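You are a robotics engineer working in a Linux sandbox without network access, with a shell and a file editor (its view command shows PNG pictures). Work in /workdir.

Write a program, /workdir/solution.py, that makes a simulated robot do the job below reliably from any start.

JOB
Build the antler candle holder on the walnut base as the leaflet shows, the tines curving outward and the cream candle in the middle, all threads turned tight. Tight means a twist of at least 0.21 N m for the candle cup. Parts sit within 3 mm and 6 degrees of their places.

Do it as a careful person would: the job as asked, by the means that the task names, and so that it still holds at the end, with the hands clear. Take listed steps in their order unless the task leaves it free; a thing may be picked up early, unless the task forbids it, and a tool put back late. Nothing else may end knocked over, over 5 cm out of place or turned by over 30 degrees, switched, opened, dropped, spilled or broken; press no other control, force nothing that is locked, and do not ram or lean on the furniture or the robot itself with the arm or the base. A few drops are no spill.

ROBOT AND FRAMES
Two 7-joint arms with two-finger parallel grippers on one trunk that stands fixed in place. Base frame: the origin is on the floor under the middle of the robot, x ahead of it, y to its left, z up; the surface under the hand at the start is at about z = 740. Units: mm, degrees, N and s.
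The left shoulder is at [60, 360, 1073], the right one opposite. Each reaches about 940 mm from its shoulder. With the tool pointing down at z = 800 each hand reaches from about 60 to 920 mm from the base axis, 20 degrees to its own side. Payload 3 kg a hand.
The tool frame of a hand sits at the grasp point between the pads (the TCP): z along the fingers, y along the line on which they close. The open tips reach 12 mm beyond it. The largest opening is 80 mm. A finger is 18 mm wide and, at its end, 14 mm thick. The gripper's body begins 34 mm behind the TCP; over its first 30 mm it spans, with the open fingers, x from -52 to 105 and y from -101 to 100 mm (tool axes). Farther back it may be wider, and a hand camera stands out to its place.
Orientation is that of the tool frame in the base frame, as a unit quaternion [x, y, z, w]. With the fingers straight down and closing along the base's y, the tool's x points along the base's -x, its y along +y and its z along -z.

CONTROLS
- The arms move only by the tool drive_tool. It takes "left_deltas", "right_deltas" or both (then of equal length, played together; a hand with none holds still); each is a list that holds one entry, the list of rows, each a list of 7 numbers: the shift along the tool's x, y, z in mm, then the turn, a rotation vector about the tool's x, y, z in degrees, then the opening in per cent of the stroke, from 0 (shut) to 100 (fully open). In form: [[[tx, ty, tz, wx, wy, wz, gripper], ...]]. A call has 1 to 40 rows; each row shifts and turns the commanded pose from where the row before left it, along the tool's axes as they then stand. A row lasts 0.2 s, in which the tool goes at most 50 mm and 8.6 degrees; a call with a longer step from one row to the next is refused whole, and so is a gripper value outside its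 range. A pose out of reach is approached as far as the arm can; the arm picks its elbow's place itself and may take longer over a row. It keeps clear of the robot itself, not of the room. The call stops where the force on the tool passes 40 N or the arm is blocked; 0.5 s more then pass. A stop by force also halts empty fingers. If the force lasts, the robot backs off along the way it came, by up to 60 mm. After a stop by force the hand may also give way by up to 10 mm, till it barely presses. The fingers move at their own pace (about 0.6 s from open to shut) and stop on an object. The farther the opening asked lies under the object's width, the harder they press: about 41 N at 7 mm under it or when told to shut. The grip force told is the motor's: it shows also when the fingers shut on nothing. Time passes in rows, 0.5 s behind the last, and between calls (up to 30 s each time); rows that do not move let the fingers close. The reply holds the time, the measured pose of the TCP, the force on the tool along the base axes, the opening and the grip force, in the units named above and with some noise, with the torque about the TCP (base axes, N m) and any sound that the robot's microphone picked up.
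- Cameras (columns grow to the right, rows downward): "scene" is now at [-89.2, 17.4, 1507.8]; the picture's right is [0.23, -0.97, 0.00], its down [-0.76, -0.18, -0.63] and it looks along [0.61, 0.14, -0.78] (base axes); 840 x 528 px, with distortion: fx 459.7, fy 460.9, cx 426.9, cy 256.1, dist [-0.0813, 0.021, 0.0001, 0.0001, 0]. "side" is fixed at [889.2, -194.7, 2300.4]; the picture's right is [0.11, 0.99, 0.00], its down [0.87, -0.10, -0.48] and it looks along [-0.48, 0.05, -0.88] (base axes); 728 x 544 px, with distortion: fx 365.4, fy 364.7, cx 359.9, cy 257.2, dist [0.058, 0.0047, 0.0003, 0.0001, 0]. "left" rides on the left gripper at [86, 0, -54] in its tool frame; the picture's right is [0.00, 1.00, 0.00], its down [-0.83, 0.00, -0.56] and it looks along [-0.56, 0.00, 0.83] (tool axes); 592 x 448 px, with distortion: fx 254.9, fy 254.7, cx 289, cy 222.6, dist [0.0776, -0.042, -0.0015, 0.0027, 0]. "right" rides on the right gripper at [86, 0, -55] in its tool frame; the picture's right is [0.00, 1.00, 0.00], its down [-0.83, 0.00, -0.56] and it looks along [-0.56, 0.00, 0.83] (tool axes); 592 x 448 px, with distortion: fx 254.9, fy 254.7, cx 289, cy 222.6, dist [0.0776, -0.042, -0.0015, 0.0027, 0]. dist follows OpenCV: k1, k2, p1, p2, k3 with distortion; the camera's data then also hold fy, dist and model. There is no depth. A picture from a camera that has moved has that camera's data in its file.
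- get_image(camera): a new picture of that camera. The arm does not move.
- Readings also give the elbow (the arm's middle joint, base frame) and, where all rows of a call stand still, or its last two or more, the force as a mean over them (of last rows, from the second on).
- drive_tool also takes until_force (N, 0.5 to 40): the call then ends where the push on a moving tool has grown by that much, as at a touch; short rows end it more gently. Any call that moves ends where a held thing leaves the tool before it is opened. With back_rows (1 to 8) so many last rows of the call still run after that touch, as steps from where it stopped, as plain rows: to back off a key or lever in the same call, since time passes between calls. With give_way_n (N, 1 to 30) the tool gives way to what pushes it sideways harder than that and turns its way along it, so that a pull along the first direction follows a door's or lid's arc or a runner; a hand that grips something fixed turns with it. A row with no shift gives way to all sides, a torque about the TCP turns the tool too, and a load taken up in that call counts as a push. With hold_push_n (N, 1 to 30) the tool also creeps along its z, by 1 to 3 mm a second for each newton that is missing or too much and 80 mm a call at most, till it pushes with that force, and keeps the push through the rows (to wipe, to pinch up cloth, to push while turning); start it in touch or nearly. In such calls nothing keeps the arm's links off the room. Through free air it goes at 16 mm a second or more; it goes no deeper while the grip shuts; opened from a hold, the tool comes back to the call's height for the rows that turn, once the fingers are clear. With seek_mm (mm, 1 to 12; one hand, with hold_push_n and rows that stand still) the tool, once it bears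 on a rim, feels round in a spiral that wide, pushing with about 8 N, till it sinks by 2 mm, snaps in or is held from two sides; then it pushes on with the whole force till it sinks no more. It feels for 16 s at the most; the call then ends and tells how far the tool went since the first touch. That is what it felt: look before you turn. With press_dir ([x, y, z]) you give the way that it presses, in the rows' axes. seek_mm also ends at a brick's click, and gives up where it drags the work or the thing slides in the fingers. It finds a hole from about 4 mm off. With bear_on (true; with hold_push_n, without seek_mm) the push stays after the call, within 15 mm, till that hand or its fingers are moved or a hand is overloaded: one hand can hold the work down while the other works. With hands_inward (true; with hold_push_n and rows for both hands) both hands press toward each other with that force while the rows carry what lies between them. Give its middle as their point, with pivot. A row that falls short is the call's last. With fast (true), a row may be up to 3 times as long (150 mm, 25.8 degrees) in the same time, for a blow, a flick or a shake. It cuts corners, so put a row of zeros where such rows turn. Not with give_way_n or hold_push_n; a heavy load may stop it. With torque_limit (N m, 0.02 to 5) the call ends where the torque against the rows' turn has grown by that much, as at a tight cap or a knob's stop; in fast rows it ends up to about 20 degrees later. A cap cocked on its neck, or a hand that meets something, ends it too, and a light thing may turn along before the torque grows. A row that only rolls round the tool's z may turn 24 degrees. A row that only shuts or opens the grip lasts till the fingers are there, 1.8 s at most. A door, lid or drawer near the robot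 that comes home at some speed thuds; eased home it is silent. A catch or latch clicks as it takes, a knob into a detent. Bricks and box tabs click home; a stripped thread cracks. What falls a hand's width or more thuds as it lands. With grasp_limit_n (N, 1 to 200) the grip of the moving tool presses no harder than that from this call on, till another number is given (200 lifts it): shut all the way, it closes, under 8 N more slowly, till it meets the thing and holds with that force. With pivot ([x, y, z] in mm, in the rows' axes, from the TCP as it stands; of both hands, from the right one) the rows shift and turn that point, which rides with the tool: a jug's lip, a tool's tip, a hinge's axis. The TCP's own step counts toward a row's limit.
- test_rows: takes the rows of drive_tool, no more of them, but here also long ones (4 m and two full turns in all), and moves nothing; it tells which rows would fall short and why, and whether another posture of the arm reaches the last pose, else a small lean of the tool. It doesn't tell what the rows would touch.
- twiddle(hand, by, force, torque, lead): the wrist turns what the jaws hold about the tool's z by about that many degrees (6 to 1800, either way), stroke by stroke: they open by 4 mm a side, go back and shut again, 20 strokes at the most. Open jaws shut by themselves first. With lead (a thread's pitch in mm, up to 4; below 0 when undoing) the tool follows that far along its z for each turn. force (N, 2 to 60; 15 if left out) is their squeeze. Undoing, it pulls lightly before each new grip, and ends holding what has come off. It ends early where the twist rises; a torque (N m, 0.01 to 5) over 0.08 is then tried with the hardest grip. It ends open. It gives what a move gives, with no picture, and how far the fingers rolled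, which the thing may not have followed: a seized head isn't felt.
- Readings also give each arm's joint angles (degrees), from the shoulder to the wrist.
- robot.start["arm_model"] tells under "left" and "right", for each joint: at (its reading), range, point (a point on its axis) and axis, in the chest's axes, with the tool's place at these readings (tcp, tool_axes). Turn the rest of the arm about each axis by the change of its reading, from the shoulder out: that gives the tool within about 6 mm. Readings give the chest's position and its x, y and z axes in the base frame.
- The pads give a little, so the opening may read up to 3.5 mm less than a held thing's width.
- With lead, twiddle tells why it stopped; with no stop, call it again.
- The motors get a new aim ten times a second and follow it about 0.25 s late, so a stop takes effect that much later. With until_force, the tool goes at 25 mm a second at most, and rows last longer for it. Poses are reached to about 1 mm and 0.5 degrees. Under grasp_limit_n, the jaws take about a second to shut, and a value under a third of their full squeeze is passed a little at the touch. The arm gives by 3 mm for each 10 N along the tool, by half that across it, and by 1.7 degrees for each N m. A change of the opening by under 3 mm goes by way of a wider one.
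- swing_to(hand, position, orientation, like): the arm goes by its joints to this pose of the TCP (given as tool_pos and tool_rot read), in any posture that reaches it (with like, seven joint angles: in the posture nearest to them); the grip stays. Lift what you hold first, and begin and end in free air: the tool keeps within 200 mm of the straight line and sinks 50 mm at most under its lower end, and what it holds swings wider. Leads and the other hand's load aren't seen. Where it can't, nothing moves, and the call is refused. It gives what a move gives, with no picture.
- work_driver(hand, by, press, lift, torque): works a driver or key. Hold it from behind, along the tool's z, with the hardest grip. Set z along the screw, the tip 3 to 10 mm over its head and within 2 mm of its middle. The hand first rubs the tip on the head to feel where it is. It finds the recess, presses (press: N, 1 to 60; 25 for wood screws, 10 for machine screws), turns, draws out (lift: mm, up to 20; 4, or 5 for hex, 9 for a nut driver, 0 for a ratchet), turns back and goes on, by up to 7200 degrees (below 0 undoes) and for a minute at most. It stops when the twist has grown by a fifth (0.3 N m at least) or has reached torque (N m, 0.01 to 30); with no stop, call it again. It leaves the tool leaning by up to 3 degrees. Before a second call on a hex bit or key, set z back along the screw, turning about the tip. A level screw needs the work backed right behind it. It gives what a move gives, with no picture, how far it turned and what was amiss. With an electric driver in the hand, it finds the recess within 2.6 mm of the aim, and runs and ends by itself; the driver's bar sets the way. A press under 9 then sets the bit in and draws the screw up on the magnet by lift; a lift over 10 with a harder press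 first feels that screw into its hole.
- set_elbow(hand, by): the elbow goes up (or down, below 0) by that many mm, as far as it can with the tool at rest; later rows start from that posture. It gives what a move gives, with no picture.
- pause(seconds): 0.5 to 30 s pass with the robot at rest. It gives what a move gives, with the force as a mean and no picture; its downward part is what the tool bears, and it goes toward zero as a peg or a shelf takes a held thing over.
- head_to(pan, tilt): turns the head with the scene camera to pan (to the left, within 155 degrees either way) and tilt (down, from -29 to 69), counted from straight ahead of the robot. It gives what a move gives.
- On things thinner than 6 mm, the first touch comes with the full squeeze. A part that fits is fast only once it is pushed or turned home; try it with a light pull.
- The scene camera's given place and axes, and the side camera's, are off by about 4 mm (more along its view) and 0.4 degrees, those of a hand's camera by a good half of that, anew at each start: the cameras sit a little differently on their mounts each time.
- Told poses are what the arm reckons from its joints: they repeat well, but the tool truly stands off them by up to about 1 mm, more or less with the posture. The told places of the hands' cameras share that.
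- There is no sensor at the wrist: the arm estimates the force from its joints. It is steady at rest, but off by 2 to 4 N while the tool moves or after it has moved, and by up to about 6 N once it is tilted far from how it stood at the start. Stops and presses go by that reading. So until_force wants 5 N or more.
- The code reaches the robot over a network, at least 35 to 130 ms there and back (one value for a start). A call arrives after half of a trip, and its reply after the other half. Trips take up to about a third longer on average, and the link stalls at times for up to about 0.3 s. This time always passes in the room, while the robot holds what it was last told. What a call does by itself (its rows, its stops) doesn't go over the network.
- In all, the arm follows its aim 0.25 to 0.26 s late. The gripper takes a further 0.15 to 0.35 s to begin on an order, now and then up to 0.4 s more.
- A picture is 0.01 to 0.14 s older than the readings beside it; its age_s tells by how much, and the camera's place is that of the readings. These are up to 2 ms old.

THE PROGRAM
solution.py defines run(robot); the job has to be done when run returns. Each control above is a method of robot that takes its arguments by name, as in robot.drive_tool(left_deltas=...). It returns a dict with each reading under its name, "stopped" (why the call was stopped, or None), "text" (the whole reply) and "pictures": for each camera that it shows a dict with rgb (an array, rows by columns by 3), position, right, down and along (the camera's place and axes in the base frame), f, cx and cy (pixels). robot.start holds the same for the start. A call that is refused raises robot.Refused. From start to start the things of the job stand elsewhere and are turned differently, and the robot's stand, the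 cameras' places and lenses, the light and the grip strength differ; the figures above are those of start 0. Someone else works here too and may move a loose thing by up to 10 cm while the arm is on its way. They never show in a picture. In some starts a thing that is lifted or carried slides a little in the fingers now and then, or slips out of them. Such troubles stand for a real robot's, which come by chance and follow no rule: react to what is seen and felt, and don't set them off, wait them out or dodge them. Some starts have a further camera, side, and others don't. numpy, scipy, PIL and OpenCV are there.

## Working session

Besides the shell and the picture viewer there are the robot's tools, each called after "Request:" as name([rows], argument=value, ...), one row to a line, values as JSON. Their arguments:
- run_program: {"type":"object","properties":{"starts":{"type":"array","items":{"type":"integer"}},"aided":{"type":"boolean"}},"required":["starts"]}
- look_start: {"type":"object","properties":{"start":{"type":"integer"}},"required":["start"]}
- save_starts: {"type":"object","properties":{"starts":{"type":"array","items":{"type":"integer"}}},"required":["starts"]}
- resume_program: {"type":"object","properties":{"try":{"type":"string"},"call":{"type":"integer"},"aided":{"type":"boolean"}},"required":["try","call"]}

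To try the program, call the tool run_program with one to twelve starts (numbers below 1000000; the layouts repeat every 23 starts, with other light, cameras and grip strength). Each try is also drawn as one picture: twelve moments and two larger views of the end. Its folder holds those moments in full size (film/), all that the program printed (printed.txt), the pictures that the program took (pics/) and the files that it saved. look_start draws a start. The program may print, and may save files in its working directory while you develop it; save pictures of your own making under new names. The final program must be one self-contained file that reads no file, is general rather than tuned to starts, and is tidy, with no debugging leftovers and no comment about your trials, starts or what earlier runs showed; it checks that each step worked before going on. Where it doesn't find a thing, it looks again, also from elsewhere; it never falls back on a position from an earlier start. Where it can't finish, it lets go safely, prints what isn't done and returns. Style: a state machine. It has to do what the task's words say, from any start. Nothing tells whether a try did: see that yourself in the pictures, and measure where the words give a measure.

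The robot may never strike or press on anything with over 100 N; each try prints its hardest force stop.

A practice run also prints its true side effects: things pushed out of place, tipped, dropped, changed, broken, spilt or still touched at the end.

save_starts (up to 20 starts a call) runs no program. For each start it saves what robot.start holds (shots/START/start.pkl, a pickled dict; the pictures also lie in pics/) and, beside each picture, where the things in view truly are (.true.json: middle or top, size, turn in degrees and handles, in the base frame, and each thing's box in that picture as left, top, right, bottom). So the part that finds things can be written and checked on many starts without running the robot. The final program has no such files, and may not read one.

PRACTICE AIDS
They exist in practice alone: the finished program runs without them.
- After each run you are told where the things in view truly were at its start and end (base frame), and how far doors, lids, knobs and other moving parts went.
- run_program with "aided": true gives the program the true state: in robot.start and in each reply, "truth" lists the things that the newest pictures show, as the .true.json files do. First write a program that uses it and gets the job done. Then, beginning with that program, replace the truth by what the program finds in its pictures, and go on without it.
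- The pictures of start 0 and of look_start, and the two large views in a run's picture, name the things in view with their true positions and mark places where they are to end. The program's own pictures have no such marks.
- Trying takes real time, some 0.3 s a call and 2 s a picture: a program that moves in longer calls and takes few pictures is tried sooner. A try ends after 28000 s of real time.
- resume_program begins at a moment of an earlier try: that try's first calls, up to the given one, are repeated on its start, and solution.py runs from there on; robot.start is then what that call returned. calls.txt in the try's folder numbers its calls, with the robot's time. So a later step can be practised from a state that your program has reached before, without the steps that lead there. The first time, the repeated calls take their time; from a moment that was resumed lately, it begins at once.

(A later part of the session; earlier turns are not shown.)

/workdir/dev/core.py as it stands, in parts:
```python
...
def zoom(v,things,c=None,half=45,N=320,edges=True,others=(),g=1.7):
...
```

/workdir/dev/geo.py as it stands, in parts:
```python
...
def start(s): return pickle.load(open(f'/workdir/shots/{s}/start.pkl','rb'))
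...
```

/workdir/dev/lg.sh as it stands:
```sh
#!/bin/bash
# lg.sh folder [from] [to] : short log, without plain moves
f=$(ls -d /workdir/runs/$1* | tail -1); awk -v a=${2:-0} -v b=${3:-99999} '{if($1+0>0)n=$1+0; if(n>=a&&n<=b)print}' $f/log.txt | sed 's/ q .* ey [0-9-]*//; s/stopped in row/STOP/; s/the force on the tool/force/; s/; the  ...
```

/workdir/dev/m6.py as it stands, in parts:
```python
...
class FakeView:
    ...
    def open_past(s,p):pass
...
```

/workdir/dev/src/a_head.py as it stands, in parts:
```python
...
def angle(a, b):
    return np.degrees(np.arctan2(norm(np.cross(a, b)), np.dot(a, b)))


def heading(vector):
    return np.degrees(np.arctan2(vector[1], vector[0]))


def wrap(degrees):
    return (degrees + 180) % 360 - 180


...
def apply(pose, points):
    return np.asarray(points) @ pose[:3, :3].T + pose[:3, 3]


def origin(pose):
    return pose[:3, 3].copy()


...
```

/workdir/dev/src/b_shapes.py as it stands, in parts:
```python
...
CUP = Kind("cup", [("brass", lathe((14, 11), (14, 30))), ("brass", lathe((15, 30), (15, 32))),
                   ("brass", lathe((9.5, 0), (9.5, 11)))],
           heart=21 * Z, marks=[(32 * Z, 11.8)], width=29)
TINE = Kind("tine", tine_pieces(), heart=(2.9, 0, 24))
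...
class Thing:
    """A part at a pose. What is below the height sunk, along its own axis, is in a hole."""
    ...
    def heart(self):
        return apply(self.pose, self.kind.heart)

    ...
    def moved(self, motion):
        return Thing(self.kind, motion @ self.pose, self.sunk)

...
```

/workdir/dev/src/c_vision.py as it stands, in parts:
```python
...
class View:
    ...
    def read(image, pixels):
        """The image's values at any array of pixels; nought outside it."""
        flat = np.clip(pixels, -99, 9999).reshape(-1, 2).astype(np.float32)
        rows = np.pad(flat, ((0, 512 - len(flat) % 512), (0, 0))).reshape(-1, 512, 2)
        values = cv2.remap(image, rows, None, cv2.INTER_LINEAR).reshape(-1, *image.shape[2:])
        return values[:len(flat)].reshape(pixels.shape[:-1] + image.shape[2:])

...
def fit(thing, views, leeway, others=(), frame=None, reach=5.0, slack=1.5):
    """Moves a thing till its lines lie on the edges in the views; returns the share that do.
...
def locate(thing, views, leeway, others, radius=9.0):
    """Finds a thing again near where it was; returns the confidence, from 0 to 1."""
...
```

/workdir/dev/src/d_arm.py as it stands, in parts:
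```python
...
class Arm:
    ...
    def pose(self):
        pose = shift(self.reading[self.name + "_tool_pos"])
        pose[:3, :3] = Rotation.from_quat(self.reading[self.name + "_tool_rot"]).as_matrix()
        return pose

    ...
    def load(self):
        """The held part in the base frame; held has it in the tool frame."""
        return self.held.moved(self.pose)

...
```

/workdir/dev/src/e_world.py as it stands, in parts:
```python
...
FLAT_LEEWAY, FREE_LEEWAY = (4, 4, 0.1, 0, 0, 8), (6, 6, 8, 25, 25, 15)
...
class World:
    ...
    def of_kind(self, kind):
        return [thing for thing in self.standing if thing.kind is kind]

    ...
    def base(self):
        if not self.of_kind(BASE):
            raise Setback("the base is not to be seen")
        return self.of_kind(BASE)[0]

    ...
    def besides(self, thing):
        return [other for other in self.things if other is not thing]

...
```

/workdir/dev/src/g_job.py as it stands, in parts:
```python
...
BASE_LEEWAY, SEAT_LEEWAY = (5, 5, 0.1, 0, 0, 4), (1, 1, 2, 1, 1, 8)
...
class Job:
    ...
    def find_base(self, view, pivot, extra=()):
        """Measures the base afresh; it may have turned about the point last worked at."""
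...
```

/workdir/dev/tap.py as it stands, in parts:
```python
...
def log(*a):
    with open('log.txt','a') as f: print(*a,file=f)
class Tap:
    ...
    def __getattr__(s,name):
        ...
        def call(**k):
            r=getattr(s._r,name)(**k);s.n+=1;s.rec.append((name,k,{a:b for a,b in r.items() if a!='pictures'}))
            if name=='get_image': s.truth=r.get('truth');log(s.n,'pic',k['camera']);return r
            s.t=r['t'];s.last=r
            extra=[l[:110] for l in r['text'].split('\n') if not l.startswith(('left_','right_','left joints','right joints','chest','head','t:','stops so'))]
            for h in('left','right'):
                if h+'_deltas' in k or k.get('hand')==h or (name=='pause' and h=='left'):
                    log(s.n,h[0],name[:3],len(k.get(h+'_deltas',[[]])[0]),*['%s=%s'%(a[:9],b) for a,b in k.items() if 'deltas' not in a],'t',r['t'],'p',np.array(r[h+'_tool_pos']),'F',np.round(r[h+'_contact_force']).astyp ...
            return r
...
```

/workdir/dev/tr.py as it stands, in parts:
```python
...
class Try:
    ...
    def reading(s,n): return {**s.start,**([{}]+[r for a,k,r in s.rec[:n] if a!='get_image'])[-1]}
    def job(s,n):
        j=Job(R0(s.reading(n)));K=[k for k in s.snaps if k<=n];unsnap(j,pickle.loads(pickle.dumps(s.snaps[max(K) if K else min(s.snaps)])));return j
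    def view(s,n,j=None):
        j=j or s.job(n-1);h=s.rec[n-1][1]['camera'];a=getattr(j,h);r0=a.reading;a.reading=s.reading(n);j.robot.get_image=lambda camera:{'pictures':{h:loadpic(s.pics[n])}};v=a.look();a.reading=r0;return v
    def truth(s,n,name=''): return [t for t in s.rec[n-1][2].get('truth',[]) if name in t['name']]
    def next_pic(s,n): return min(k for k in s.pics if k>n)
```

```bash
cd /workdir/dev; ./lg.sh 016_start13 12 30 all | head -30; ./lg.sh 016_start2 335 600 | grep -v 'fit base\|locate' | cut -c1-135 | head -90
```

```text
12 pic left
13 pic right
14 l 9 t 14.5 p [520.5 429.1 1035.3] F [2 2 -1] w 80.0 0
15 pic left
== choose left 17 crown call 15 real 71
 chose crown [514.7 -296.7 755. ] left SET_DOWN lean 15 open 61
== pick left 17 crown call 15 real 71
16 r swi 0 hand=right position=[390.0, -520.0, 1020.0] like=[-21.859216994576858, -28.63607693206658, -4.045337458086475, 155.2112047500254, -2.414258
17 l 1 t 32.7 p [520.2 429. 1035.4] F [0 3 -1] w 61.0 0
18 l swi 0 hand=left position=[511.3046207997448, -293.2870599447855, 811.8017522043942] like=[51.67704594414669, 57.32563868512399, 5.399915624578917
19 pic left
 locate crown -0.49 at [515.1 -296.7 755. ] moved [0.5 -0.1 0. ] turn [0. -0. 0.1]
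!! Setback('the crown is not where it was')
== recover left 17 crown call 19 real 100
== choose left 17 crown call 19 real 100
== survey left 17 crown call 19 real 100
!! Refused('it found no way there; nothing moved')
== recover left 17 crown call 19 real 100
== choose left 17 crown call 19 real 100
== survey left 17 crown call 19 real 100
!! Refused('it found no way there; nothing moved')
== recover left 17 crown call 19 real 101
== choose left 17 crown call 19 real 101
== survey left 17 crown call 19 real 101
!! Refused('it found no way there; nothing moved')
== recover left 17 crown call 19 real 102
== choose left 17 crown call 19 real 102
== survey left 17 crown call 19 real 102
!! Refused('it found no way there; nothing moved')
== recover left 17 crown call 19 real 103
336 l swi 0 hand=left position=[784.7679959367189, 250.4086195065328, 808.5] like=[4.84681989803974, 52.10820929380095, 4.9512770578810
339 l 9 until_for=9.0 t 601.3 p [785.2 251.7 753.6] F [-1 1 0] w 34.3 0
340 l 1 grasp_lim=200 t 602.5 p [785.2 251.7 753.6] F [0 1 0] w 16.9 27
== set_down left 7 tine call 341 real 1359
342 l swi 0 hand=left position=[521.0096267302564, -209.79764786164657, 779.0522435246968] like=[47.2651331717289, 56.46463812301174, 4
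344 l 6 until_for=6.0 t 610.0 p [520.6 -139.6 753.7] F [0 0 1] w 16.6 27 STOP 6 (left hand): force changed by as much as was asked
 chose tine [519.9 -139.6 748. ] right HAND_OVER lean 0 open 34
350 l swi 0 hand=left position=[440.0, 372.5, 1000.0] like=[0.7282246857675283, -23.885164826648083, -2.6795400265685254, 154.676924774
352 r swi 0 hand=right position=[451.2453120253384, -146.32924510769124, 808.5] like=[18.84766236359553, 15.455214956459383, 8.43989453
356 r 9 until_for=9.0 t 628.2 p [532. -145.2 752.8] F [-1 -1 -1] w 34.3 0
357 r 1 grasp_lim=200 t 629.3 p [532. -145.3 752.7] F [-1 -1 -1] w 16.6 27
== hand_over left 7 tine call 358 real 1397
359 r swi 0 hand=right position=[640.0, -120.0, 990.0] like=[18.115609662140184, 12.44704878664879, -2.051603784403572, 124.36013060240
360 l swi 0 hand=left position=[639.0540876385506, -57.460655893940505, 1062.4149543138424] like=[26.908588357377685, 19.50102786362399
362 l swi 0 hand=left position=[639.0540876385506, -57.460655893940505, 1062.4149543138424] like=[26.919112947985194, 19.50867118924036
 fit tine 0.15 at [644. -112.2 999.4] moved [0. -2.4 0.5] turn [-3.4 0.2 0.7]
 fit tine 0.19 at [643.9 -116. 996.4] moved [1.4 -3.1 3.5] turn [-4. 1.1 0.4]
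 fit tine 0.14 at [644.2 -108.4 1004.6] moved [-1.3 -1.8 -0.3] turn [-1.4 0.5 0.1]
 fit tine 0.09 at [645.1 -108.8 997.4] moved [0.5 -0.3 0.5] turn [-0.4 0.1 0. ]
 fit tine 0.13 at [645.7 -112.3 998.4] moved [2.5 -1. -2.2] turn [2.3 -1.6 0.3]
 best tine #1 0.17 moved [-0. -6.3 -2.5] turn [-4. 1.1 0.4]
!! Setback('the tine has shifted in the right hand')
== recover left 7 tine call 363 real 1417
== set_down left 7 tine call 363 real 1417
364 l swi 0 hand=left position=[440.0, 372.5, 1000.0] like=[0.7282246857675283, -23.885164826648083, -2.6795400265685254, 154.676924774
365 r swi 0 hand=right position=[594.378127385013, -132.05627341831743, 778.625567467867] like=[14.903615983876687, 33.86221908532501, 
366 r 6 until_for=6.0 t 649.7 p [594. -131.7 757.3] F [-1 -1 1] w 16.4 27 STOP 6 (right hand): force changed by as much as was asked
== survey left 7 tine call 371 real 1440
372 r swi 0 hand=right position=[498.57414525455084, -287.5, 1034.996006088957] like=[9.72920287746405, -6.708163317961989, -1.18318442
373 l swi 0 hand=left position=[498.57414525455084, 132.5, 1034.996006088957] like=[25.004564963122654, 0.7805069105015036, 0.139796724
 chose tine [606.1 -114.4 748. ] right HAND_OVER lean 0 open 34
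387 l swi 0 hand=left position=[440.0, 372.5, 1000.0] like=[0.7282246857675283, -23.885164826648083, -2.6795400265685254, 154.676924774
389 r swi 0 hand=right position=[600.8606202853002, -126.56436689118908, 808.5] like=[16.59532770817542, 31.022784019833672, 6.52650949
392 r 9 until_for=9.0 t 681.8 p [599.3 -130.2 753.9] F [-1 -1 0] w 34.6 0
393 r 1 grasp_lim=200 t 682.9 p [599.4 -130.2 754. ] F [-1 -1 0] w 16.6 27
== hand_over left 7 tine call 394 real 1487
395 r swi 0 hand=right position=[640.0, -120.0, 990.0] like=[18.115609662140184, 12.44704878664879, -2.051603784403572, 124.36013060240
396 l swi 0 hand=left position=[639.2177616303737, -57.26599465075796, 1062.303307057614] like=[26.887643020843196, 19.59342430180605, 
398 l swi 0 hand=left position=[639.2177616303737, -57.26599465075796, 1062.303307057614] like=[26.898656450876818, 19.60106948563276, 
 fit tine 0.59 at [643.7 -110.3 998.1] moved [-0.1 -1.1 -0.4] turn [0.2 0.3 -0.2]
 fit tine 0.60 at [643.3 -111.2 996.8] moved [1. 1.2 4.5] turn [-0.6 0.4 -0.1]
 fit tine 0.48 at [645.1 -109.6 1000.1] moved [-0.2 -3.6 -4.4] turn [2.2 0.8 -0.9]
 fit tine 0.20 at [645.3 -109.3 996.4] moved [0.9 -1.3 0.1] turn [1.7 -0.2 -0.3]
 fit tine 0.33 at [643.6 -114.5 999.9] moved [0.5 -3.8 -0.4] turn [-1.3 1.9 -0.7]
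 best tine #0 0.59 moved [-0.1 -1.1 -0.4] turn [0.2 0.3 -0.2]
403 l 9 until_for=9.0 t 701.5 p [643.8 -94. 1020. ] F [-1 1 0] w 27.6 0
404 l 1 grasp_lim=200 t 702.6 p [644. -93.8 1020. ] F [-1 2 0] w 12.5 27
== mount left 7 tine call 406 real 1525
407 r swi 0 hand=right position=[390.0, -520.0, 1020.0] like=[-21.848780869268907, -28.6251405804865, -4.046716469720336, 155.212372702
408 l swi 0 hand=left position=[518.9132185597076, 45.44079317977228, 960.183869361581] like=[26.45201986716958, 19.801968902273515, 2.
 fit tine 0.60 at [509. 44.1 846.5] moved [-0.7 0.2 -0.2] turn [-0.6 0.1 0.3]
 fit tine 0.46 at [508.9 44. 840.8] moved [-0.7 0. 0.1] turn [0.5 0.2 -0.3]
 fit tine 0.54 at [507.9 43.9 850.5] moved [-1.8 0. -2.1] turn [-0.2 0. 0.1]
 fit tine 0.48 at [509.6 43.9 836.3] moved [-0.1 -0. 1.7] turn [0.7 0.2 -0.4]
 best tine #0 0.60 moved [-0.7 0.2 -0.2] turn [-0.6 0.1 0.3]
413 l 9 until_for=8.0 t 718.5 p [517.7 44.3 848.6] F [0 -1 -1] w 12.5 27 STOP 4 (left hand): force changed by as much as was asked
416 l 9 until_for=8.0 t 722.1 p [516.5 44.1 848.2] F [-1 0 -1] w 12.5 27 STOP 4 (left hand): force changed by as much as was asked
420 l 9 until_for=8.0 t 726.3 p [519.1 44.6 848.2] F [-1 0 0] w 12.5 27 STOP 4 (left hand): force changed by as much as was asked
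423 l 9 until_for=8.0 t 729.6 p [518.2 42.7 847.6] F [-1 -1 0] w 12.5 27 STOP 4 (left hand): force changed by as much as was asked
427 l 9 until_for=8.0 t 734.0 p [517.9 46.1 846.8] F [-1 0 0] w 12.5 27 STOP 5 (left hand): force changed by as much as was asked
430 l 9 until_for=8.0 t 737.6 p [514.8 43.4 846.8] F [0 0 -2] w 12.5 27 STOP 4 (left hand): force changed by as much as was asked
434 l 9 until_for=8.0 t 742.8 p [521.1 44.6 845.9] F [-1 0 -1] w 12.5 27 STOP 5 (left hand): force changed by as much as was asked
438 l 9 until_for=8.0 t 748.1 p [516.6 42.1 845.2] F [1 0 0] w 12.5 27 STOP 5 (left hand): force changed by as much as was asked
442 l 9 until_for=8.0 t 753.0 p [516.7 45.3 843.8] F [0 0 -1] w 12.5 27 STOP 6 (left hand): force changed by as much as was asked
446 l 9 until_for=8.0 t 758.2 p [520.2 42.6 842.1] F [0 -1 -1] w 12.5 27 STOP 7 (left hand): force changed by as much as was asked
449 l 9 until_for=8.0 t 762.6 p [519.5 46.1 840.1] F [0 0 0] w 12.5 27 STOP 8 (left hand): force changed by as much as was asked
!! Setback('the tine does not find its seat')
== recover left 7 tine call 450 real 1633
== set_down left 7 tine call 451 real 1635
453 l swi 0 hand=left position=[581.4376836781253, -150.71830175280044, 926.8813068249294] like=[53.6488963165875, 40.66818399155815, -
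455 l 6 until_for=6.0 t 774.1 p [581.5 -150.9 774.7] F [0 0 -1] w 12.5 27
458 l swi 0 hand=left position=[600.5487257313706, -139.6831930512819, 883.7835403557692] like=[43.06105222532513, 43.74849130221652, 3
461 l swi 0 hand=left position=[600.0, -87.32902243346034, 871.9661969338433] like=[32.66490508560345, 37.59588550014089, 6.62614720876
463 l swi 0 hand=left position=[554.3855953852164, -113.66451121673015, 871.9661969338433] like=[38.76343237534991, 33.88733510523631, 
== survey left 7 tine call 464 real 1673
465 r swi 0 hand=right position=[498.57414525455084, -287.5, 1034.996006088957] like=[9.72920287746405, -6.708163317961989, -1.18318442
467 l swi 0 hand=left position=[498.57414525455084, 132.5, 1034.996006088957] like=[25.004564963122654, 0.7805069105015036, 0.139796724
 chose tine [597. -141.4 748. ] right HAND_OVER lean 0 open 34
481 l swi 0 hand=left position=[440.0, 372.5, 1000.0] like=[0.7282246857675283, -23.885164826648083, -2.6795400265685254, 154.676924774
483 r swi 0 hand=right position=[608.8065250330067, -135.53161528293776, 808.5] like=[15.561223173609616, 31.49613045045948, 6.49907967
!! Setback('the tine is not where it was')
== recover left 7 tine call 484 real 1721
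== survey left 7 tine call 484 real 1721
485 r swi 0 hand=right position=[498.57414525455084, -287.5, 1034.996006088957] like=[9.72920287746405, -6.708163317961989, -1.18318442
487 l swi 0 hand=left position=[498.57414525455084, 132.5, 1034.996006088957] like=[25.004564963122654, 0.7805069105015036, 0.139796724
 chose tine [634.3 269.8 748. ] left SET_DOWN lean 15 open 34
501 r swi 0 hand=right position=[390.0, -520.0, 1020.0] like=[-21.848780869268907, -28.6251405804865, -4.046716469720336, 155.212372702
503 l swi 0 hand=left position=[627.5880715048153, 274.9871287937708, 808.9181611186847] like=[6.718541819576104, 33.13294240417269, 3.
506 l 9 until_for=9.0 t 858.0 p [625.4 279.7 754.3] F [1 1 0] w 34.8 0
507 l 1 grasp_lim=200 t 859.2 p [625.3 279.7 754.3] F [0 0 -1] w 16.9 27
```

View /workdir/runs/016_start3/film.png

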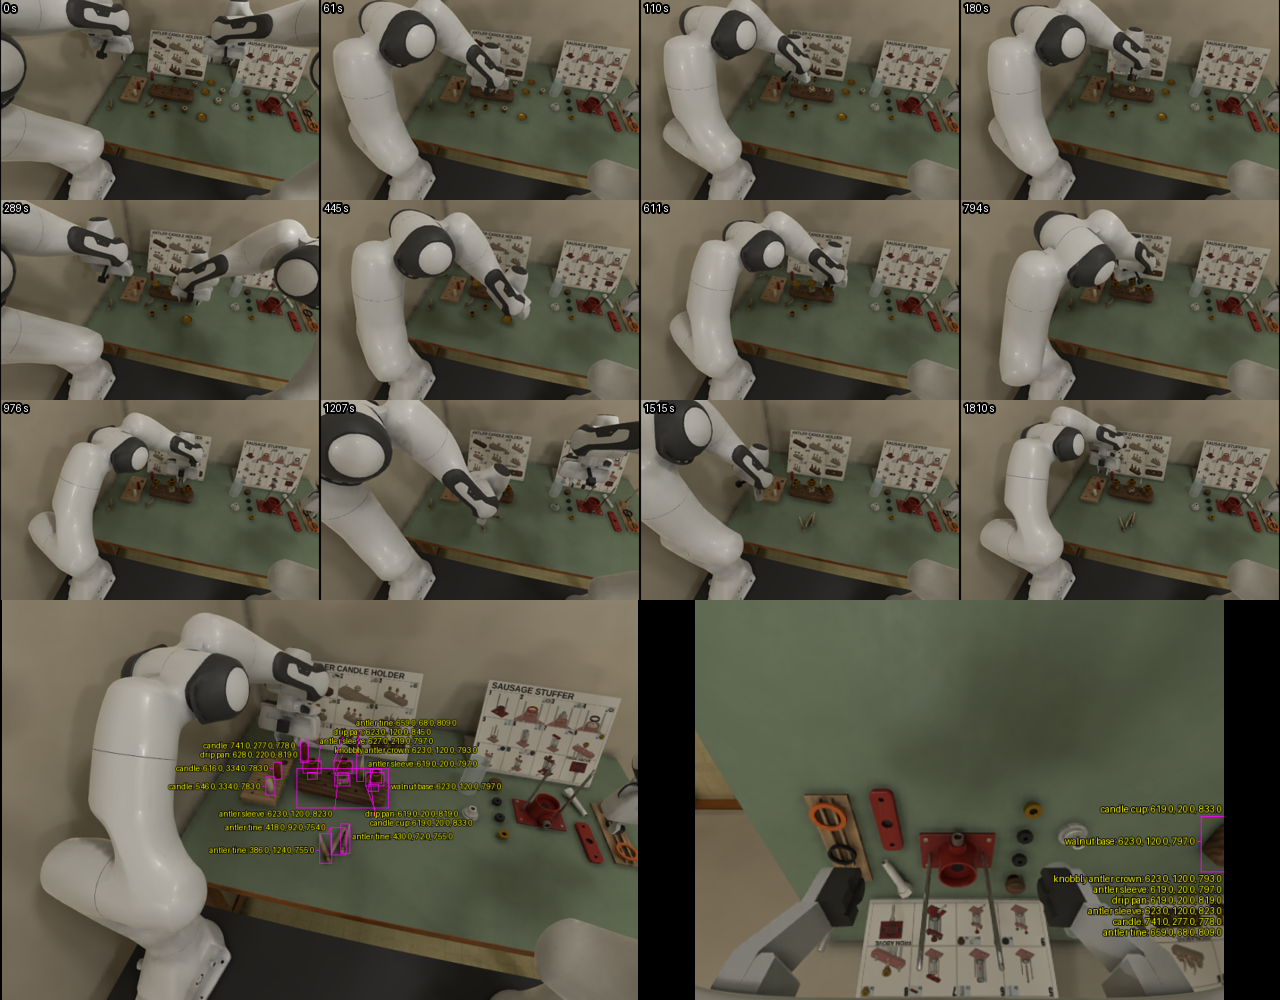

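```bash
cd /workdir/dev; sed -i "s/for a,b in k.items() if 'deltas' not in a\]/for a,b in k.items() if 'deltas' not in a and name!='swing_to']/" tap.py; sed -i 's#| sed .s/ q .\* ey#| sed -E "s/ hand=.* t ([0-9.]+) p / t \\1 p /" &#' lg.sh; cat lg.sh | tail -1 | cut -c1-300
cat > n1.py <<'EOF'
from tr import *
T=Try('016_start2');ims=[]
for n0 in(358,394):
    j=T.job(n0);pk=max(k for k in T.pics if k<n0);h=j.right.held
    print(T.truth(pk,'tine'))
    jj=T.job(pk);t=[t for t in jj.world.of_kind(TINE) if t.heart[1]<0][0];v=T.view(pk,jj);print(locate(t,[v],FLAT_LEEWAY,[]),t.heart);ims.append(zoom(v,[t],half=70,N=400))
    a=T.next_pic(n0);b=T.next_pic(a)
    for n in(a,b):
        j.right.reading=T.reading(n);t=j.right.load;v=T.view(n,j);ims.append(zoom(v,[t],half=70,N=400))
        ctr=apply(t.pose,(t.kind.corners.min(0)+t.kind.corners.max(0))/2);print(ctr,[(x['centre']) for x in T.truth(n,'tine')])
cv2.imwrite('../v/a.png',np.vstack([np.hstack(ims[:3]),np.hstack(ims[3:])])[...,::-1])
EOF
python n1.py | cut -c1-600
```

```text
f=$(ls -d /workdir/runs/$1* | tail -1); awk -v a=${2:-0} -v b=${3:-99999} '{if($1+0>0)n=$1+0; if(n>=a&&n<=b)print}' $f/log.txt | sed -E "s/ hand=.* t ([0-9.]+) p / t \1 p /" | sed 's/ q .* ey [0-9-]*//; s/stopped in row/STOP/; s/the force on the tool/force/; s/; the commanded.*//; s/ dri / /; s/ Tz 
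[{'name': 'antler tine', 'centre': [474.0, 284.0, 746.0], 'size': [18.0, 41.0, 93.0], 'yaw': 85.0, 'tilt': 92, 'foot_top_z': [733.0, 759.0]}, {'name': 'antler tine', 'centre': [478.0, 485.0, 746.0], 'size': [18.0, 41.0, 93.0], 'yaw': 98.0, 'tilt': 92, 'foot_top_z': [733.0, 759.0]}, {'name': 'antler tine', 'centre': [512.0, -144.0, 746.0], 'size': [18.0, 41.0, 93.0], 'yaw': 39.0, 'tilt': 92, 'foot_top_z': [733.0, 759.0]}, {'name': 'antler tine', 'centre': [645.0, 273.0, 746.0], 'size': [18.0, 41.0, 93.0], 'yaw': -151.0, 'tilt': 92, 'foot_top_z': [733.0, 759.0]}]
0.8533104374696987 [ 520.29 -139.08  748.03]
[ 637.64 -103.18 1002.49] [[474.0, 284.0, 746.0], [478.0, 485.0, 746.0], [645.0, -91.0, 988.0], [645.0, 273.0, 746.0]]
[ 637.64 -103.08 1002.39] [[474.0, 284.0, 746.0], [478.0, 485.0, 746.0], [646.0, -91.0, 988.0], [645.0, 273.0, 746.0]]
[{'name': 'antler tine', 'centre': [474.0, 284.0, 746.0], 'size': [18.0, 41.0, 93.0], 'yaw': 85.0, 'tilt': 92, 'foot_top_z': [733.0, 759.0]}, {'name': 'antler tine', 'centre': [478.0, 485.0, 746.0], 'size': [18.0, 41.0, 93.0], 'yaw': 98.0, 'tilt': 92, 'foot_top_z': [733.0, 759.0]}, {'name': 'antler tine', 'centre': [599.0, -111.0, 746.0], 'size': [18.0, 41.0, 93.0], 'yaw': -47.0, 'tilt': 92, 'foot_top_z': [733.0, 759.0]}, {'name': 'antler tine', 'centre': [645.0, 273.0, 746.0], 'size': [18.0, 41.0, 93.0], 'yaw': -151.0, 'tilt': 92, 'foot_top_z': [733.0, 759.0]}]
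0.88696156516791 [ 604.89 -118.3   748.02]
[ 637.99 -102.3  1002.  ] [[474.0, 284.0, 746.0], [478.0, 485.0, 746.0], [638.0, -104.0, 1001.0], [645.0, 273.0, 746.0]]
[ 637.99 -102.2  1002.  ] [[474.0, 284.0, 746.0], [478.0, 485.0, 746.0], [638.0, -104.0, 1001.0], [645.0, 273.0, 746.0]]
```

View /workdir/v/a.png

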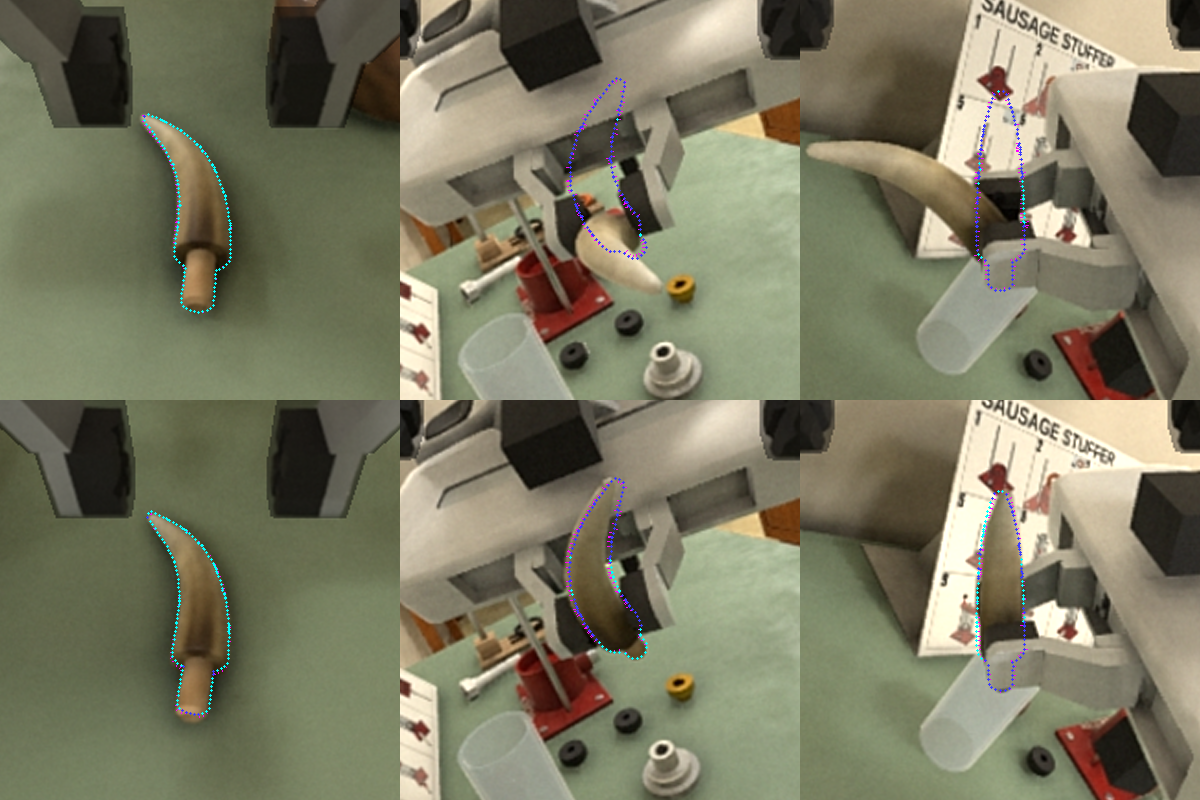

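```bash
cd /workdir/dev; cat > n2.py <<'EOF'
from tr import *
C=(TINE.corners.min(0)+TINE.corners.max(0))/2
def cmp(t,L):
    c=apply(t.pose,C)
    x=min(L,key=lambda x:norm(c-x['centre']));return np.array(x['centre'])-c,'tilt %d/%.0f'%(x.get('tilt',0),angle(t.axis,Z)),x['yaw']
ims=[]
for s in sys.argv[1:]:
    T=Try(s);log=open(T.f+'/log.txt').read()
    for n,S in T.snaps.items():
        if S['state']=='HAND_OVER':
            j=T.job(n);a=T.next_pic(n);j.right.reading=T.reading(a);d,*r=cmp(j.right.load,T.truth(a,'tine'));print(s,n,'HO d(tool)',(d@j.right.pose[:3,:3]).round(1),r[0],'w',j.right.width,T.reading(a)['right_gripper_force'],'grip at',origin(inv(j.right.held.pose)).round(1))
        if S['state']=='MOUNT' and S['arms'][0][3][0]=='tine':
            j=T.job(n);a=T.next_pic(n);j.left.reading=T.reading(a);d,*r=cmp(j.left.load,T.truth(a,'tine'));v=T.view(a,j)
            nx=min([k for k in T.snaps if k>n]+[len(T.rec)]);pk=sum(k.get('until_force')==8 for _,k,_ in T.rec[n:nx])
            try:j.find_base(v,j.world.base.heart,[j.left.load])
            except Setback: print('nobase')
            b=T.truth(a,'base')[0]
            print(s,n,'   MO d(tine)',(d@j.left.load.pose[:3,:3]).round(1),r[0],'dyaw %.0f'%(wrap(2*(r[1]-b['yaw']))/2),'w',j.left.width,'pokes',pk,'spin',np.sign(j.left.held.pose[0,0]),'base',(b['centre']-origin(j.world.base.pose))[:2].round(1),'%.1f'%(wrap(2*(b['yaw']-heading(j.world.base.pose[:3,0])))/2))
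            ims.append(zoom(v,[j.left.load,j.world.base],c=origin(j.left.load.pose),half=55,N=300,others=[j.left.load],edges=False))
cv2.imwrite('../v/a.png',np.vstack([np.hstack((ims+[0*ims[0]]*4)[i:i+4]) for i in range(0,len(ims),4)])[...,::-1])
EOF
python n2.py 016_start2 016_start3 016_start10 016_start17 016_start5
```

```text
016_start2 358 HO d(tool) [ 5.4 -1.6 19.5] tilt 61/32 w 16.4 27.3 grip at [ 0.   3.9 10.9]
016_start2 394 HO d(tool) [ 1.6 -0.7 -0.8] tilt 32/32 w 16.4 27.2 grip at [-0.3  5.2 10.9]
016_start2 406    MO d(tine) [0.  0.4 0.1] tilt 1/0 dyaw 3 w 12.5 pokes 11 spin 1.0 base [ 1.3 -0.4] 1.6
016_start2 523 HO d(tool) [ 3.4 -0.6  0.2] tilt 47/47 w 16.4 27.0 grip at [-0.2  4.  10.6]
016_start2 534    MO d(tine) [-1.1  0.2 -2. ] tilt 1/0 dyaw 0 w 11.7 pokes 11 spin 1.0 base [ 1.5 -0.7] 1.3
016_start3 479 HO d(tool) [-0.7 -0.6  0. ] tilt 46/47 w 16.5 27.8 grip at [-0.1  4.3 11.5]
016_start3 490    MO d(tine) [-1.4 -0.5 -1.3] tilt 2/0 dyaw -2 w 11.9 pokes 11 spin 1.0 base [ 1.2 -0.5] 1.6
016_start3 586 HO d(tool) [ 0.9 -0.7 -0. ] tilt 47/47 w 16.5 28.1 grip at [ 0.1  3.6 10.8]
016_start3 597    MO d(tine) [-1.9 -0.6 -1.2] tilt 2/0 dyaw -2 w 11.9 pokes 11 spin 1.0 base [ 1.2 -0.7] 1.6
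016_start3 718 HO d(tool) [ 2.1  0.8 -0.4] tilt 32/32 w 16.5 27.2 grip at [ 0.  -4.1 10.9]
016_start3 730    MO d(tine) [-0.1 -0.2 -2.3] tilt 2/0 dyaw -2 w 11.9 pokes 1 spin -1.0 base [-0.   0.6] 0.8
016_start10 361 HO d(tool) [ 0.3 -0.5  0.2] tilt 47/47 w 16.3 45.3 grip at [ 0.   4.1 10.8]
016_start10 397 HO d(tool) [ 4.  -0.2  0. ] tilt 47/47 w 16.3 44.9 grip at [-0.2  4.3 10. ]
016_start10 409    MO d(tine) [-1.2 -0.  -3.9] tilt 2/0 dyaw 2 w 10.8 pokes 1 spin 1.0 base [0.4 0.4] -0.5
016_start10 446 HO d(tool) [ 0.1 -0.4  0.5] tilt 32/32 w 16.3 44.7 grip at [-0.1  4.2 10.8]
016_start10 458    MO d(tine) [-0.3 -0.7 -1.7] tilt 1/0 dyaw -1 w 12.2 pokes 6 spin 1.0 base [-0.6 -0.3] -0.8
016_start10 513 HO d(tool) [ 0.4 -0.2 -0.4] tilt 47/47 w 16.3 45.3 grip at [-0.1  4.7 10.9]
nobase
016_start10 524    MO d(tine) [ 0.5 -0.4 -1.2] tilt 1/0 dyaw 2 w 12.0 pokes 0 spin 1.0 base [-1.5 -0.2] -1.4
016_start17 416 HO d(tool) [-0.9 -1.1 -0.4] tilt 32/32 w 16.7 19.9 grip at [-0.1  4.7 11. ]
016_start17 427    MO d(tine) [-1.7 -0.9  2.7] tilt 2/0 dyaw 0 w 12.7 pokes 1 spin -1.0 base [0.6 0.2] -0.2
016_start17 464 HO d(tool) [-1.3 -1.   0.1] tilt 32/32 w 16.7 20.3 grip at [ 0.   4.3 11. ]
016_start17 475    MO d(tine) [ 1.5 -0.4 -0.2] tilt 2/0 dyaw 0 w 12.7 pokes 11 spin 1.0 base [-0.1  1.1] -0.1
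016_start5 378 HO d(tool) [ 0.3 -1.1  0.3] tilt 47/47 w 16.7 20.5 grip at [-0.   4.9 11.9]
016_start5 414 HO d(tool) [ 2.2 -0.7  0.2] tilt 47/47 w 16.7 21.4 grip at [-0.1  4.8 10.9]
016_start5 425    MO d(tine) [-1.7 -0.3 -1.8] tilt 2/0 dyaw -1 w 12.1 pokes 1 spin 1.0 base [ 0.9 -0.1] -0.2
016_start5 492 HO d(tool) [-0.7 -1.   0.3] tilt 32/32 w 16.8 20.5 grip at [-0.   5.  11.1]
016_start5 503    MO d(tine) [ 0.2 -1.1 -1.1] tilt 3/0 dyaw -2 w 12.6 pokes 1 spin 1.0 base [-1.   0.9] 0.3
016_start5 539 HO d(tool) [ 0.2 -0.5  0. ] tilt 47/47 w 16.7 21.0 grip at [-0.1  4.7 10.3]
016_start5 575 HO d(tool) [ 1.9 -0.9  0.2] tilt 46/47 w 16.7 21.0 grip at [-0.3  4.5 10.2]
nobase
016_start5 587    MO d(tine) [-0.2  0.  -0.8] tilt 2/0 dyaw -1 w 12.6 pokes 0 spin 1.0 base [-2.   1.6] -0.7
```

View /workdir/v/a.png

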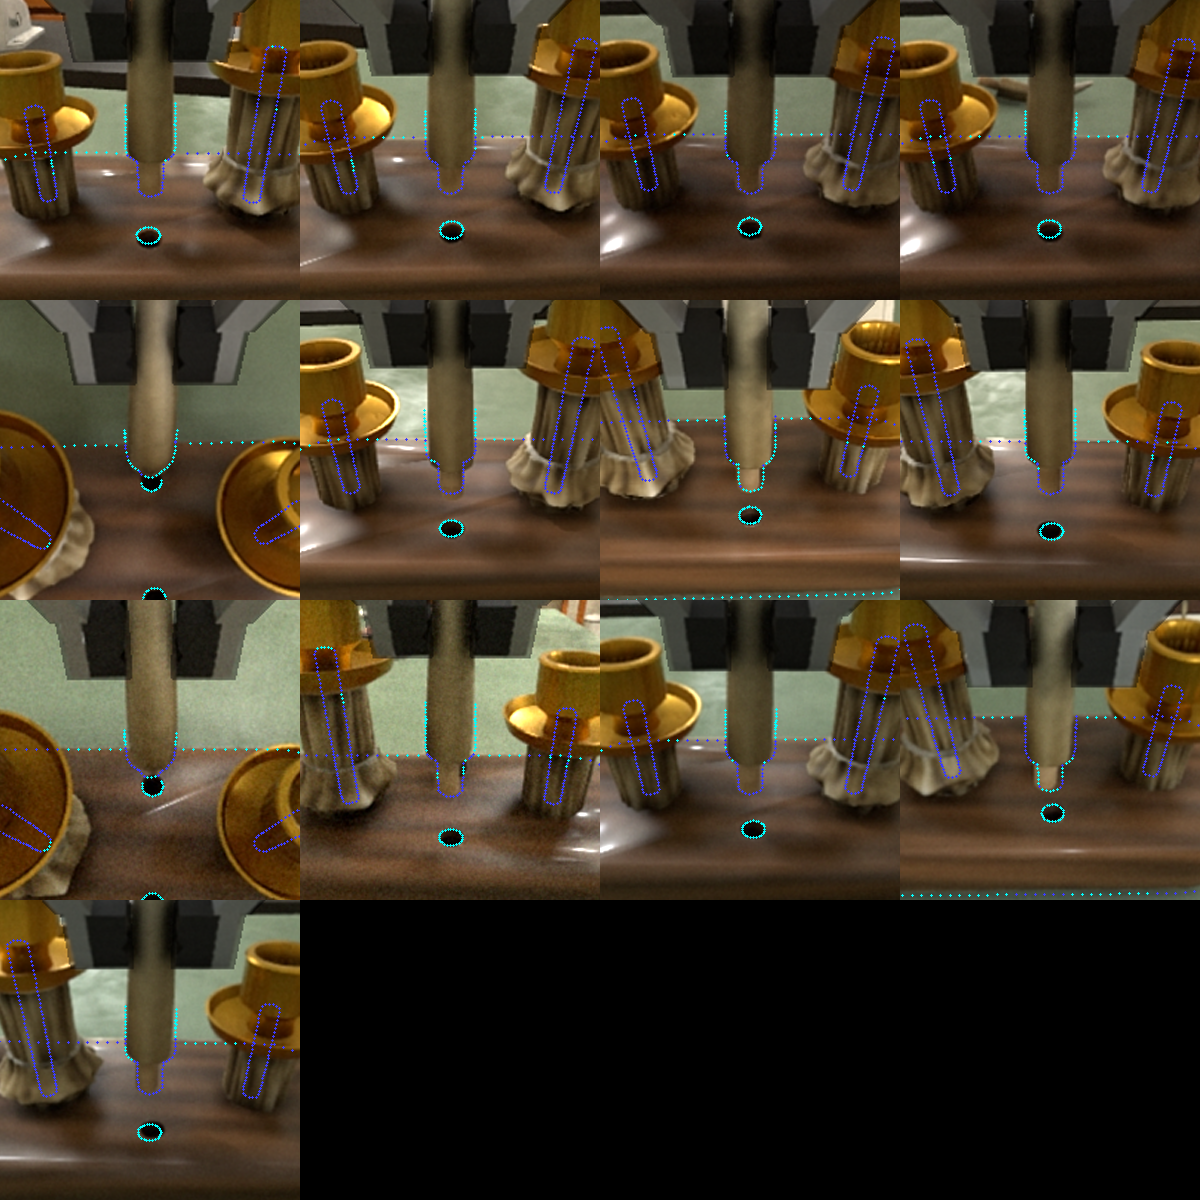

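```bash
cd /workdir/dev; f(){ ./lg.sh $1 $2 $3 all | grep -v '^ fit\|== ch' | cut -c1-150; echo; }; f 016_start2 572 580; f 016_start5 459 462; grep -h "40 N\|passed" ../runs/016_start{10,5,2}/log.txt | sed 's/ q .* ey/ ey/' | cut -c1-200; f 016_start10 584 586;  f 016_start10 624 628
cat > /tmp/q.py <<'EOF'
import sys;sys.path.insert(0,'/workdir/dev')
from tr import *
for s in(2,3,10,17,5):
    T=Try('016_start%d'%s);K=sorted(T.snaps)+[len(T.rec)]
    print(s,'ey',max(r['left_elbow'][1] for a,k,r in T.rec if a!='get_image'),'pokes',[T.snaps[a]['arms'][0][3][0][:2]+str(sum(k.get('until_force')==8 for _,k,_ in T.rec[a:b])) for a,b in zip(K,K[1:]) if T.snaps[a]['state']=='MOUNT'],'tight',[[round(abs(r['left_torque'][2]),2) for _,k,r in T.rec[a:b] if 'torque_limit' in k] for a,b in zip(K,K[1:]) if T.snaps[a]['state']=='SCREW'])
    print('  ',{(x['centre'][2],x.get('tilt')) for n in T.pics for x in T.truth(n,'tine') if 747<x['centre'][2]<762})
print(T.job(100).left.roll_range,T.start['arm_model']['left']['range'])
EOF
python /tmp/q.py
```

```text
572 l 4 t 958.6 p [519.8 43.9 852.9] F [-1 0 -2] w 11.7 27
573 l 2 t 959.5 p [519.4 46.4 852.8] F [-2 0 -1] w 11.7 27
574 l 2 t 960.5 p [519.3 46.8 852.7] F [-1 1 -1] w 11.7 27
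575 l 9 until_for=8.0 t 962.8 p [519.2 47.6 826.6] F [1 -1 0] w 11.7 27
576 l 1 until_for=18.0 t 963.6 p [519.4 47.7 824.8] F [1 0 0] w 11.7 27
!! Setback('the tine does not go home')
== recover left 7 tine call 576 real 1931
577 l 4 t 964.9 p [519.1 47.1 870. ] F [0 -1 -2] w 11.7 27
== set_down left 7 tine call 577 real 1933
578 l 5 t 967.5 p [519.1 47. 930.1] F [-1 0 -2] w 11.7 27
579 l swi 0 t 970.7 p [619.9 -131.8 929.8] F [1 1 -2] w 11.7 27
580 l 6 t 972.5 p [618.9 -135.8 807.4] F [-5 -1 15] w 11.7 27
!! Setback('an arm fell short of its goal')
== recover left 7 tine call 580 real 1943

459 r 4 t 832.3 p [408.7 17.7 797.7] F [-1 -1 1] w 34.7 0
460 r 9 until_for=9.0 t 834.7 p [408.9 18.7 753.9] F [0 -1 0] w 34.7 0
461 r 1 grasp_lim=200 t 835.9 p [408.6 18.6 753.9] F [0 -1 1] w 16.8 21
462 r 5 t 837.5 p [408.3 19. 808.3] F [0 -2 0] w 16.8 21
== hand_over left 6 tine call 462 real 1719
!! Refused('it found no way there; nothing moved')
== recover left 6 tine call 462 real 1721
== set_down left 6 tine call 462 real 1721

347 l dri 6 until_for=6.0 t 618.4 p [451.2  68.1 754.3] F [0 1 0] Tz 0.03 w 16.6 46 ey 252 stopped in row 6 (left hand): the force on the tool passed its limit at 40 N (the readings are from after the
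361 l dri 1 grasp_lim=200 t 642.1 p [549.  105.6 755.2] F [-1 -1  0] Tz -0.05 w 16.8 21 ey 229 stopped in row 1 (left hand): the force on the tool passed its limit at 40 N (the readings are from after
510 l dri 6 until_for=6.0 t 865.6 p [589.5 212.3 754.3] F [ 0 -2  0] Tz -0.17 w 16.9 27 ey 318 stopped in row 6 (left hand): the force on the tool passed its limit at 40 N (the readings are from after
584 l 9 until_for=9.0 t 1043.3 p [669. 419.3 804.3] F [0 1 0] w 37.4 0
585 l 1 grasp_lim=200 t 1044.5 p [668.9 419.2 804. ] F [0 1 1] w 20.9 45
586 l 8 t 1046.7 p [668.8 419.7 854.6] F [0 0 2] w 0.0 31 STOP 8 (left hand): the held thing left the tool
!! Setback('the red candle slipped out of the fingers')
== recover left 5 tine call 586 real 1959
== survey left 5 tine call 586 real 1959

624 l 9 until_for=9.0 t 1133.3 p [696.9 553.7 757.3] F [0 0 0] w 75.8 0
625 l 1 grasp_lim=200 t 1134.7 p [696.9 553.8 757.6] F [0 0 1] w 16.3 45
626 l 5 t 1136.3 p [692.7 549.3 811.6] F [0 1 -1] w 16.3 45
== set_down left 5 tine call 626 real 2100
627 l 9 t 1140.2 p [492.7 439.8 810.8] F [0 0 -1] w 16.3 45
628 l swi 0 t 1148.0 p [382.2 200.4 811.5] F [1 1 0] w 0.0 22 stopped (left hand): the held thing left the tool
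!! Setback('the tine slipped out of the fingers')
== recover left 5 tine call 628 real 2122

2 ey 386.7 pokes ['cr1', 'sl1', 'sl1', 'sl1', 'pa1', 'pa1', 'pa1', 'cu1', 'cu1', 'cu1', 'ti11', 'ti11'] tight [[0.0, 0.11], [0.03, 0.33], [0.14, 0.27]]
   {(755.0, 108)}
3 ey 392.1 pokes ['cr1', 'sl1', 'sl1', 'sl1', 'pa1', 'pa1', 'pa1', 'cu1', 'cu1', 'cu1', 'ti11', 'ti11', 'ti1'] tight [[0.24, 0.37], [0.02, 0.24], [0.26, 0.17]]
   {(755.0, 108), (754.0, 106), (754.0, 80)}
10 ey 408.0 pokes ['cr1', 'sl1', 'sl1', 'sl1', 'pa1', 'pa3', 'pa1', 'cu1', 'cu1', 'cu1', 'ti1', 'ti6', 'ti0'] tight [[0.44, 0.05], [0.04, 0.22], [0.12, 0.05]]
   {(755.0, 108)}
17 ey 447.1 pokes ['cr1', 'sl1', 'sl1', 'sl3', 'pa1', 'pa1', 'pa1', 'cu1', 'cu1', 'cu3', 'ti1', 'ti11'] tight [[0.08, 0.08], [0.08, 0.02], [0.15, 0.04]]
   {(755.0, 108)}
5 ey 404.0 pokes ['cr1', 'sl1', 'sl1', 'sl1', 'pa1', 'pa1', 'pa1', 'cu3', 'cu1', 'cu1', 'ti1', 'ti1', 'ti0'] tight [[0.36, 0.12], [0.03, 0.04], [0.03, 0.1]]
   set()
[-119.  209.] [[-164.0, 164.0], [-99.0, 99.0], [-164.0, 164.0], [6.0, 174.0], [-164.0, 164.0], [-33.0, 179.0], [-209.0, 119.0]]
```

```bash
cd /workdir/dev; cat > n3.py <<'EOF'
from tr import *
import copy
def err(p,b): return '(%4.1f %4.1f %4.1f)'%(*(b['centre']-origin(p))[:2],wrap(2*(b['yaw']-heading(p[:3,0])))/2)
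ims=[]
for s in sys.argv[1:]:
    T=Try(s);K=sorted(T.snaps)
    for n,nx in zip(K,K[1:]):
        S=T.snaps[n]
        if S['state']=='SCREW' or (S['state']=='MOUNT' and S['arms'][0][3][0]=='tine'):
            j=T.job(n);a=T.next_pic(n);j.left.reading=T.reading(a);w=j.world;ex=[j.left.load]
            if S['state']=='SCREW': j.left.held=None;ex=[Thing(CUP,w.base.pose@j.seats[0].pose)]
            v=T.view(a,j);b=T.truth(a,'base')[0];o=err(w.base.pose,b)
            t=w.base.moved(np.eye(4));r=fit(t,[v],BASE_LEEWAY,w.besides(w.base)+ex,reach=10.);o+=' old %.2f'%r+err(t.pose,b)
            v.open=v.open_past([p for x in w.built for p in x.moved(w.base.pose).pieces]+ex[0].pieces)
            t=w.base.moved(np.eye(4));r=fit(t,[v],BASE_LEEWAY,w.besides(w.base)+ex,reach=10.);o+=' new %.2f'%r+err(t.pose,b)
            print(s,n,S['state'],o)
            if s.endswith('3'): ims.append(zoom(v,[t],c=origin(w.base.pose@j.seats[0].pose),half=130,N=400,others=w.besides(w.base)+ex))
cv2.imwrite('../v/a.png',np.vstack([np.hstack((ims+[0*ims[0]]*4)[i:i+3]) for i in range(0,len(ims),3)])[...,::-1])
EOF
python n3.py 016_start2 016_start3 016_start10 016_start17 016_start5
```

```text
016_start2 163 SCREW ( 0.4 -0.3 -0.6) old 0.89(-0.7 -0.7  0.7) new 0.89(-0.7 -0.7  0.7)
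016_start2 218 SCREW (-2.8 -1.1 -1.7) old 0.72( 0.4  0.5 -0.5) new 0.72( 0.4  0.5 -0.5)
016_start2 290 SCREW (-0.3  1.1 -1.5) old 0.96( 0.5 -0.5  0.4) new 0.96( 0.5 -0.5  0.4)
016_start2 406 MOUNT ( 0.5 -0.5  0.4) old 0.52( 0.8 -0.4  1.3) new 0.52( 0.8 -0.4  1.3)
016_start2 534 MOUNT ( 1.3 -0.4  1.6) old 0.55( 1.5 -0.7  1.2) new 0.55( 1.5 -0.7  1.2)
016_start3 294 SCREW (-0.2  1.3 -0.7) old 1.00( 0.0 -0.1  0.2) new 1.00( 0.0 -0.1  0.2)
016_start3 352 SCREW (-0.6  0.5  0.2) old 0.71( 1.4  1.7  0.9) new 0.71( 1.4  1.7  0.9)
016_start3 409 SCREW (-0.7 -0.0 -0.4) old 1.00( 0.7  0.0  0.9) new 1.00( 0.7  0.0  0.9)
016_start3 490 MOUNT ( 0.7  0.0  0.9) old 0.47( 0.8 -0.4  1.4) new 0.47( 0.8 -0.4  1.4)
016_start3 597 MOUNT ( 1.2 -0.5  1.6) old 0.48( 1.1 -0.7  1.5) new 0.48( 1.1 -0.7  1.5)
016_start3 730 MOUNT ( 1.2 -0.7  1.6) old 0.94(-0.0  0.6  0.8) new 0.94(-0.0  0.6  0.8)
016_start10 156 SCREW ( 2.9  1.3 -1.8) old 0.97( 0.2  0.6 -0.6) new 0.97( 0.2  0.6 -0.6)
016_start10 215 SCREW (-1.0 -2.2 -1.4) old 0.75(-1.5  0.4 -0.4) new 0.75(-1.5  0.4 -0.4)
016_start10 292 SCREW ( 0.2  0.2 -2.5) old 0.94(-0.4  0.2 -0.7) new 0.94(-0.4  0.2 -0.7)
016_start10 409 MOUNT (-0.4  0.2 -0.7) old 0.63( 0.4  0.4 -0.5) new 0.63( 0.4  0.4 -0.5)
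016_start10 458 MOUNT ( 2.0  0.8  0.8) old 0.55(-0.6 -0.3 -0.8) new 0.55(-0.6 -0.3 -0.8)
016_start10 524 MOUNT (-1.5 -0.2 -1.4) old 0.37( 2.6 -0.3 -1.0) new 0.37( 2.6 -0.3 -1.0)
016_start17 226 SCREW ( 0.2 -0.3 -1.0) old 0.57(-1.0  1.0 -0.3) new 0.57(-1.0  1.0 -0.3)
016_start17 283 SCREW (-0.3  0.2 -1.0) old 0.72(-0.0  0.0 -0.1) new 0.72(-0.0  0.0 -0.1)
016_start17 347 SCREW (-0.5  0.5 -2.1) old 0.67(-0.2  0.1 -0.3) new 0.67(-0.2  0.1 -0.3)
016_start17 427 MOUNT (-0.2  0.1 -0.3) old 0.96( 0.6  0.2 -0.2) new 0.96( 0.6  0.2 -0.2)
016_start17 475 MOUNT ( 0.4 -0.2 -0.3) old 0.58(-0.1  1.1 -0.1) new 0.58(-0.1  1.1 -0.1)
016_start5 173 SCREW ( 0.4  0.4 -1.0) old 1.00( 0.0  0.1  0.4) new 1.00( 0.0  0.1  0.4)
016_start5 250 SCREW (-0.3 -0.2 -0.5) old 0.65( 0.5  3.0  0.5) new 0.65( 0.5  3.0  0.5)
016_start5 309 SCREW ( 0.1  1.7 -1.8) old 0.93(-0.2  0.7  0.3) new 0.93(-0.2  0.7  0.3)
016_start5 425 MOUNT (-0.2  0.7  0.3) old 0.45( 1.4 -0.2  0.2) new 0.45( 1.4 -0.2  0.2)
016_start5 503 MOUNT ( 2.9 -0.3  1.1) old 0.54(-1.2  0.9  0.2) new 0.54(-1.2  0.9  0.2)
016_start5 587 MOUNT (-2.0  1.6 -0.7) old 0.33( 2.6 -0.5 -0.4) new 0.33( 2.6 -0.5 -0.4)
```

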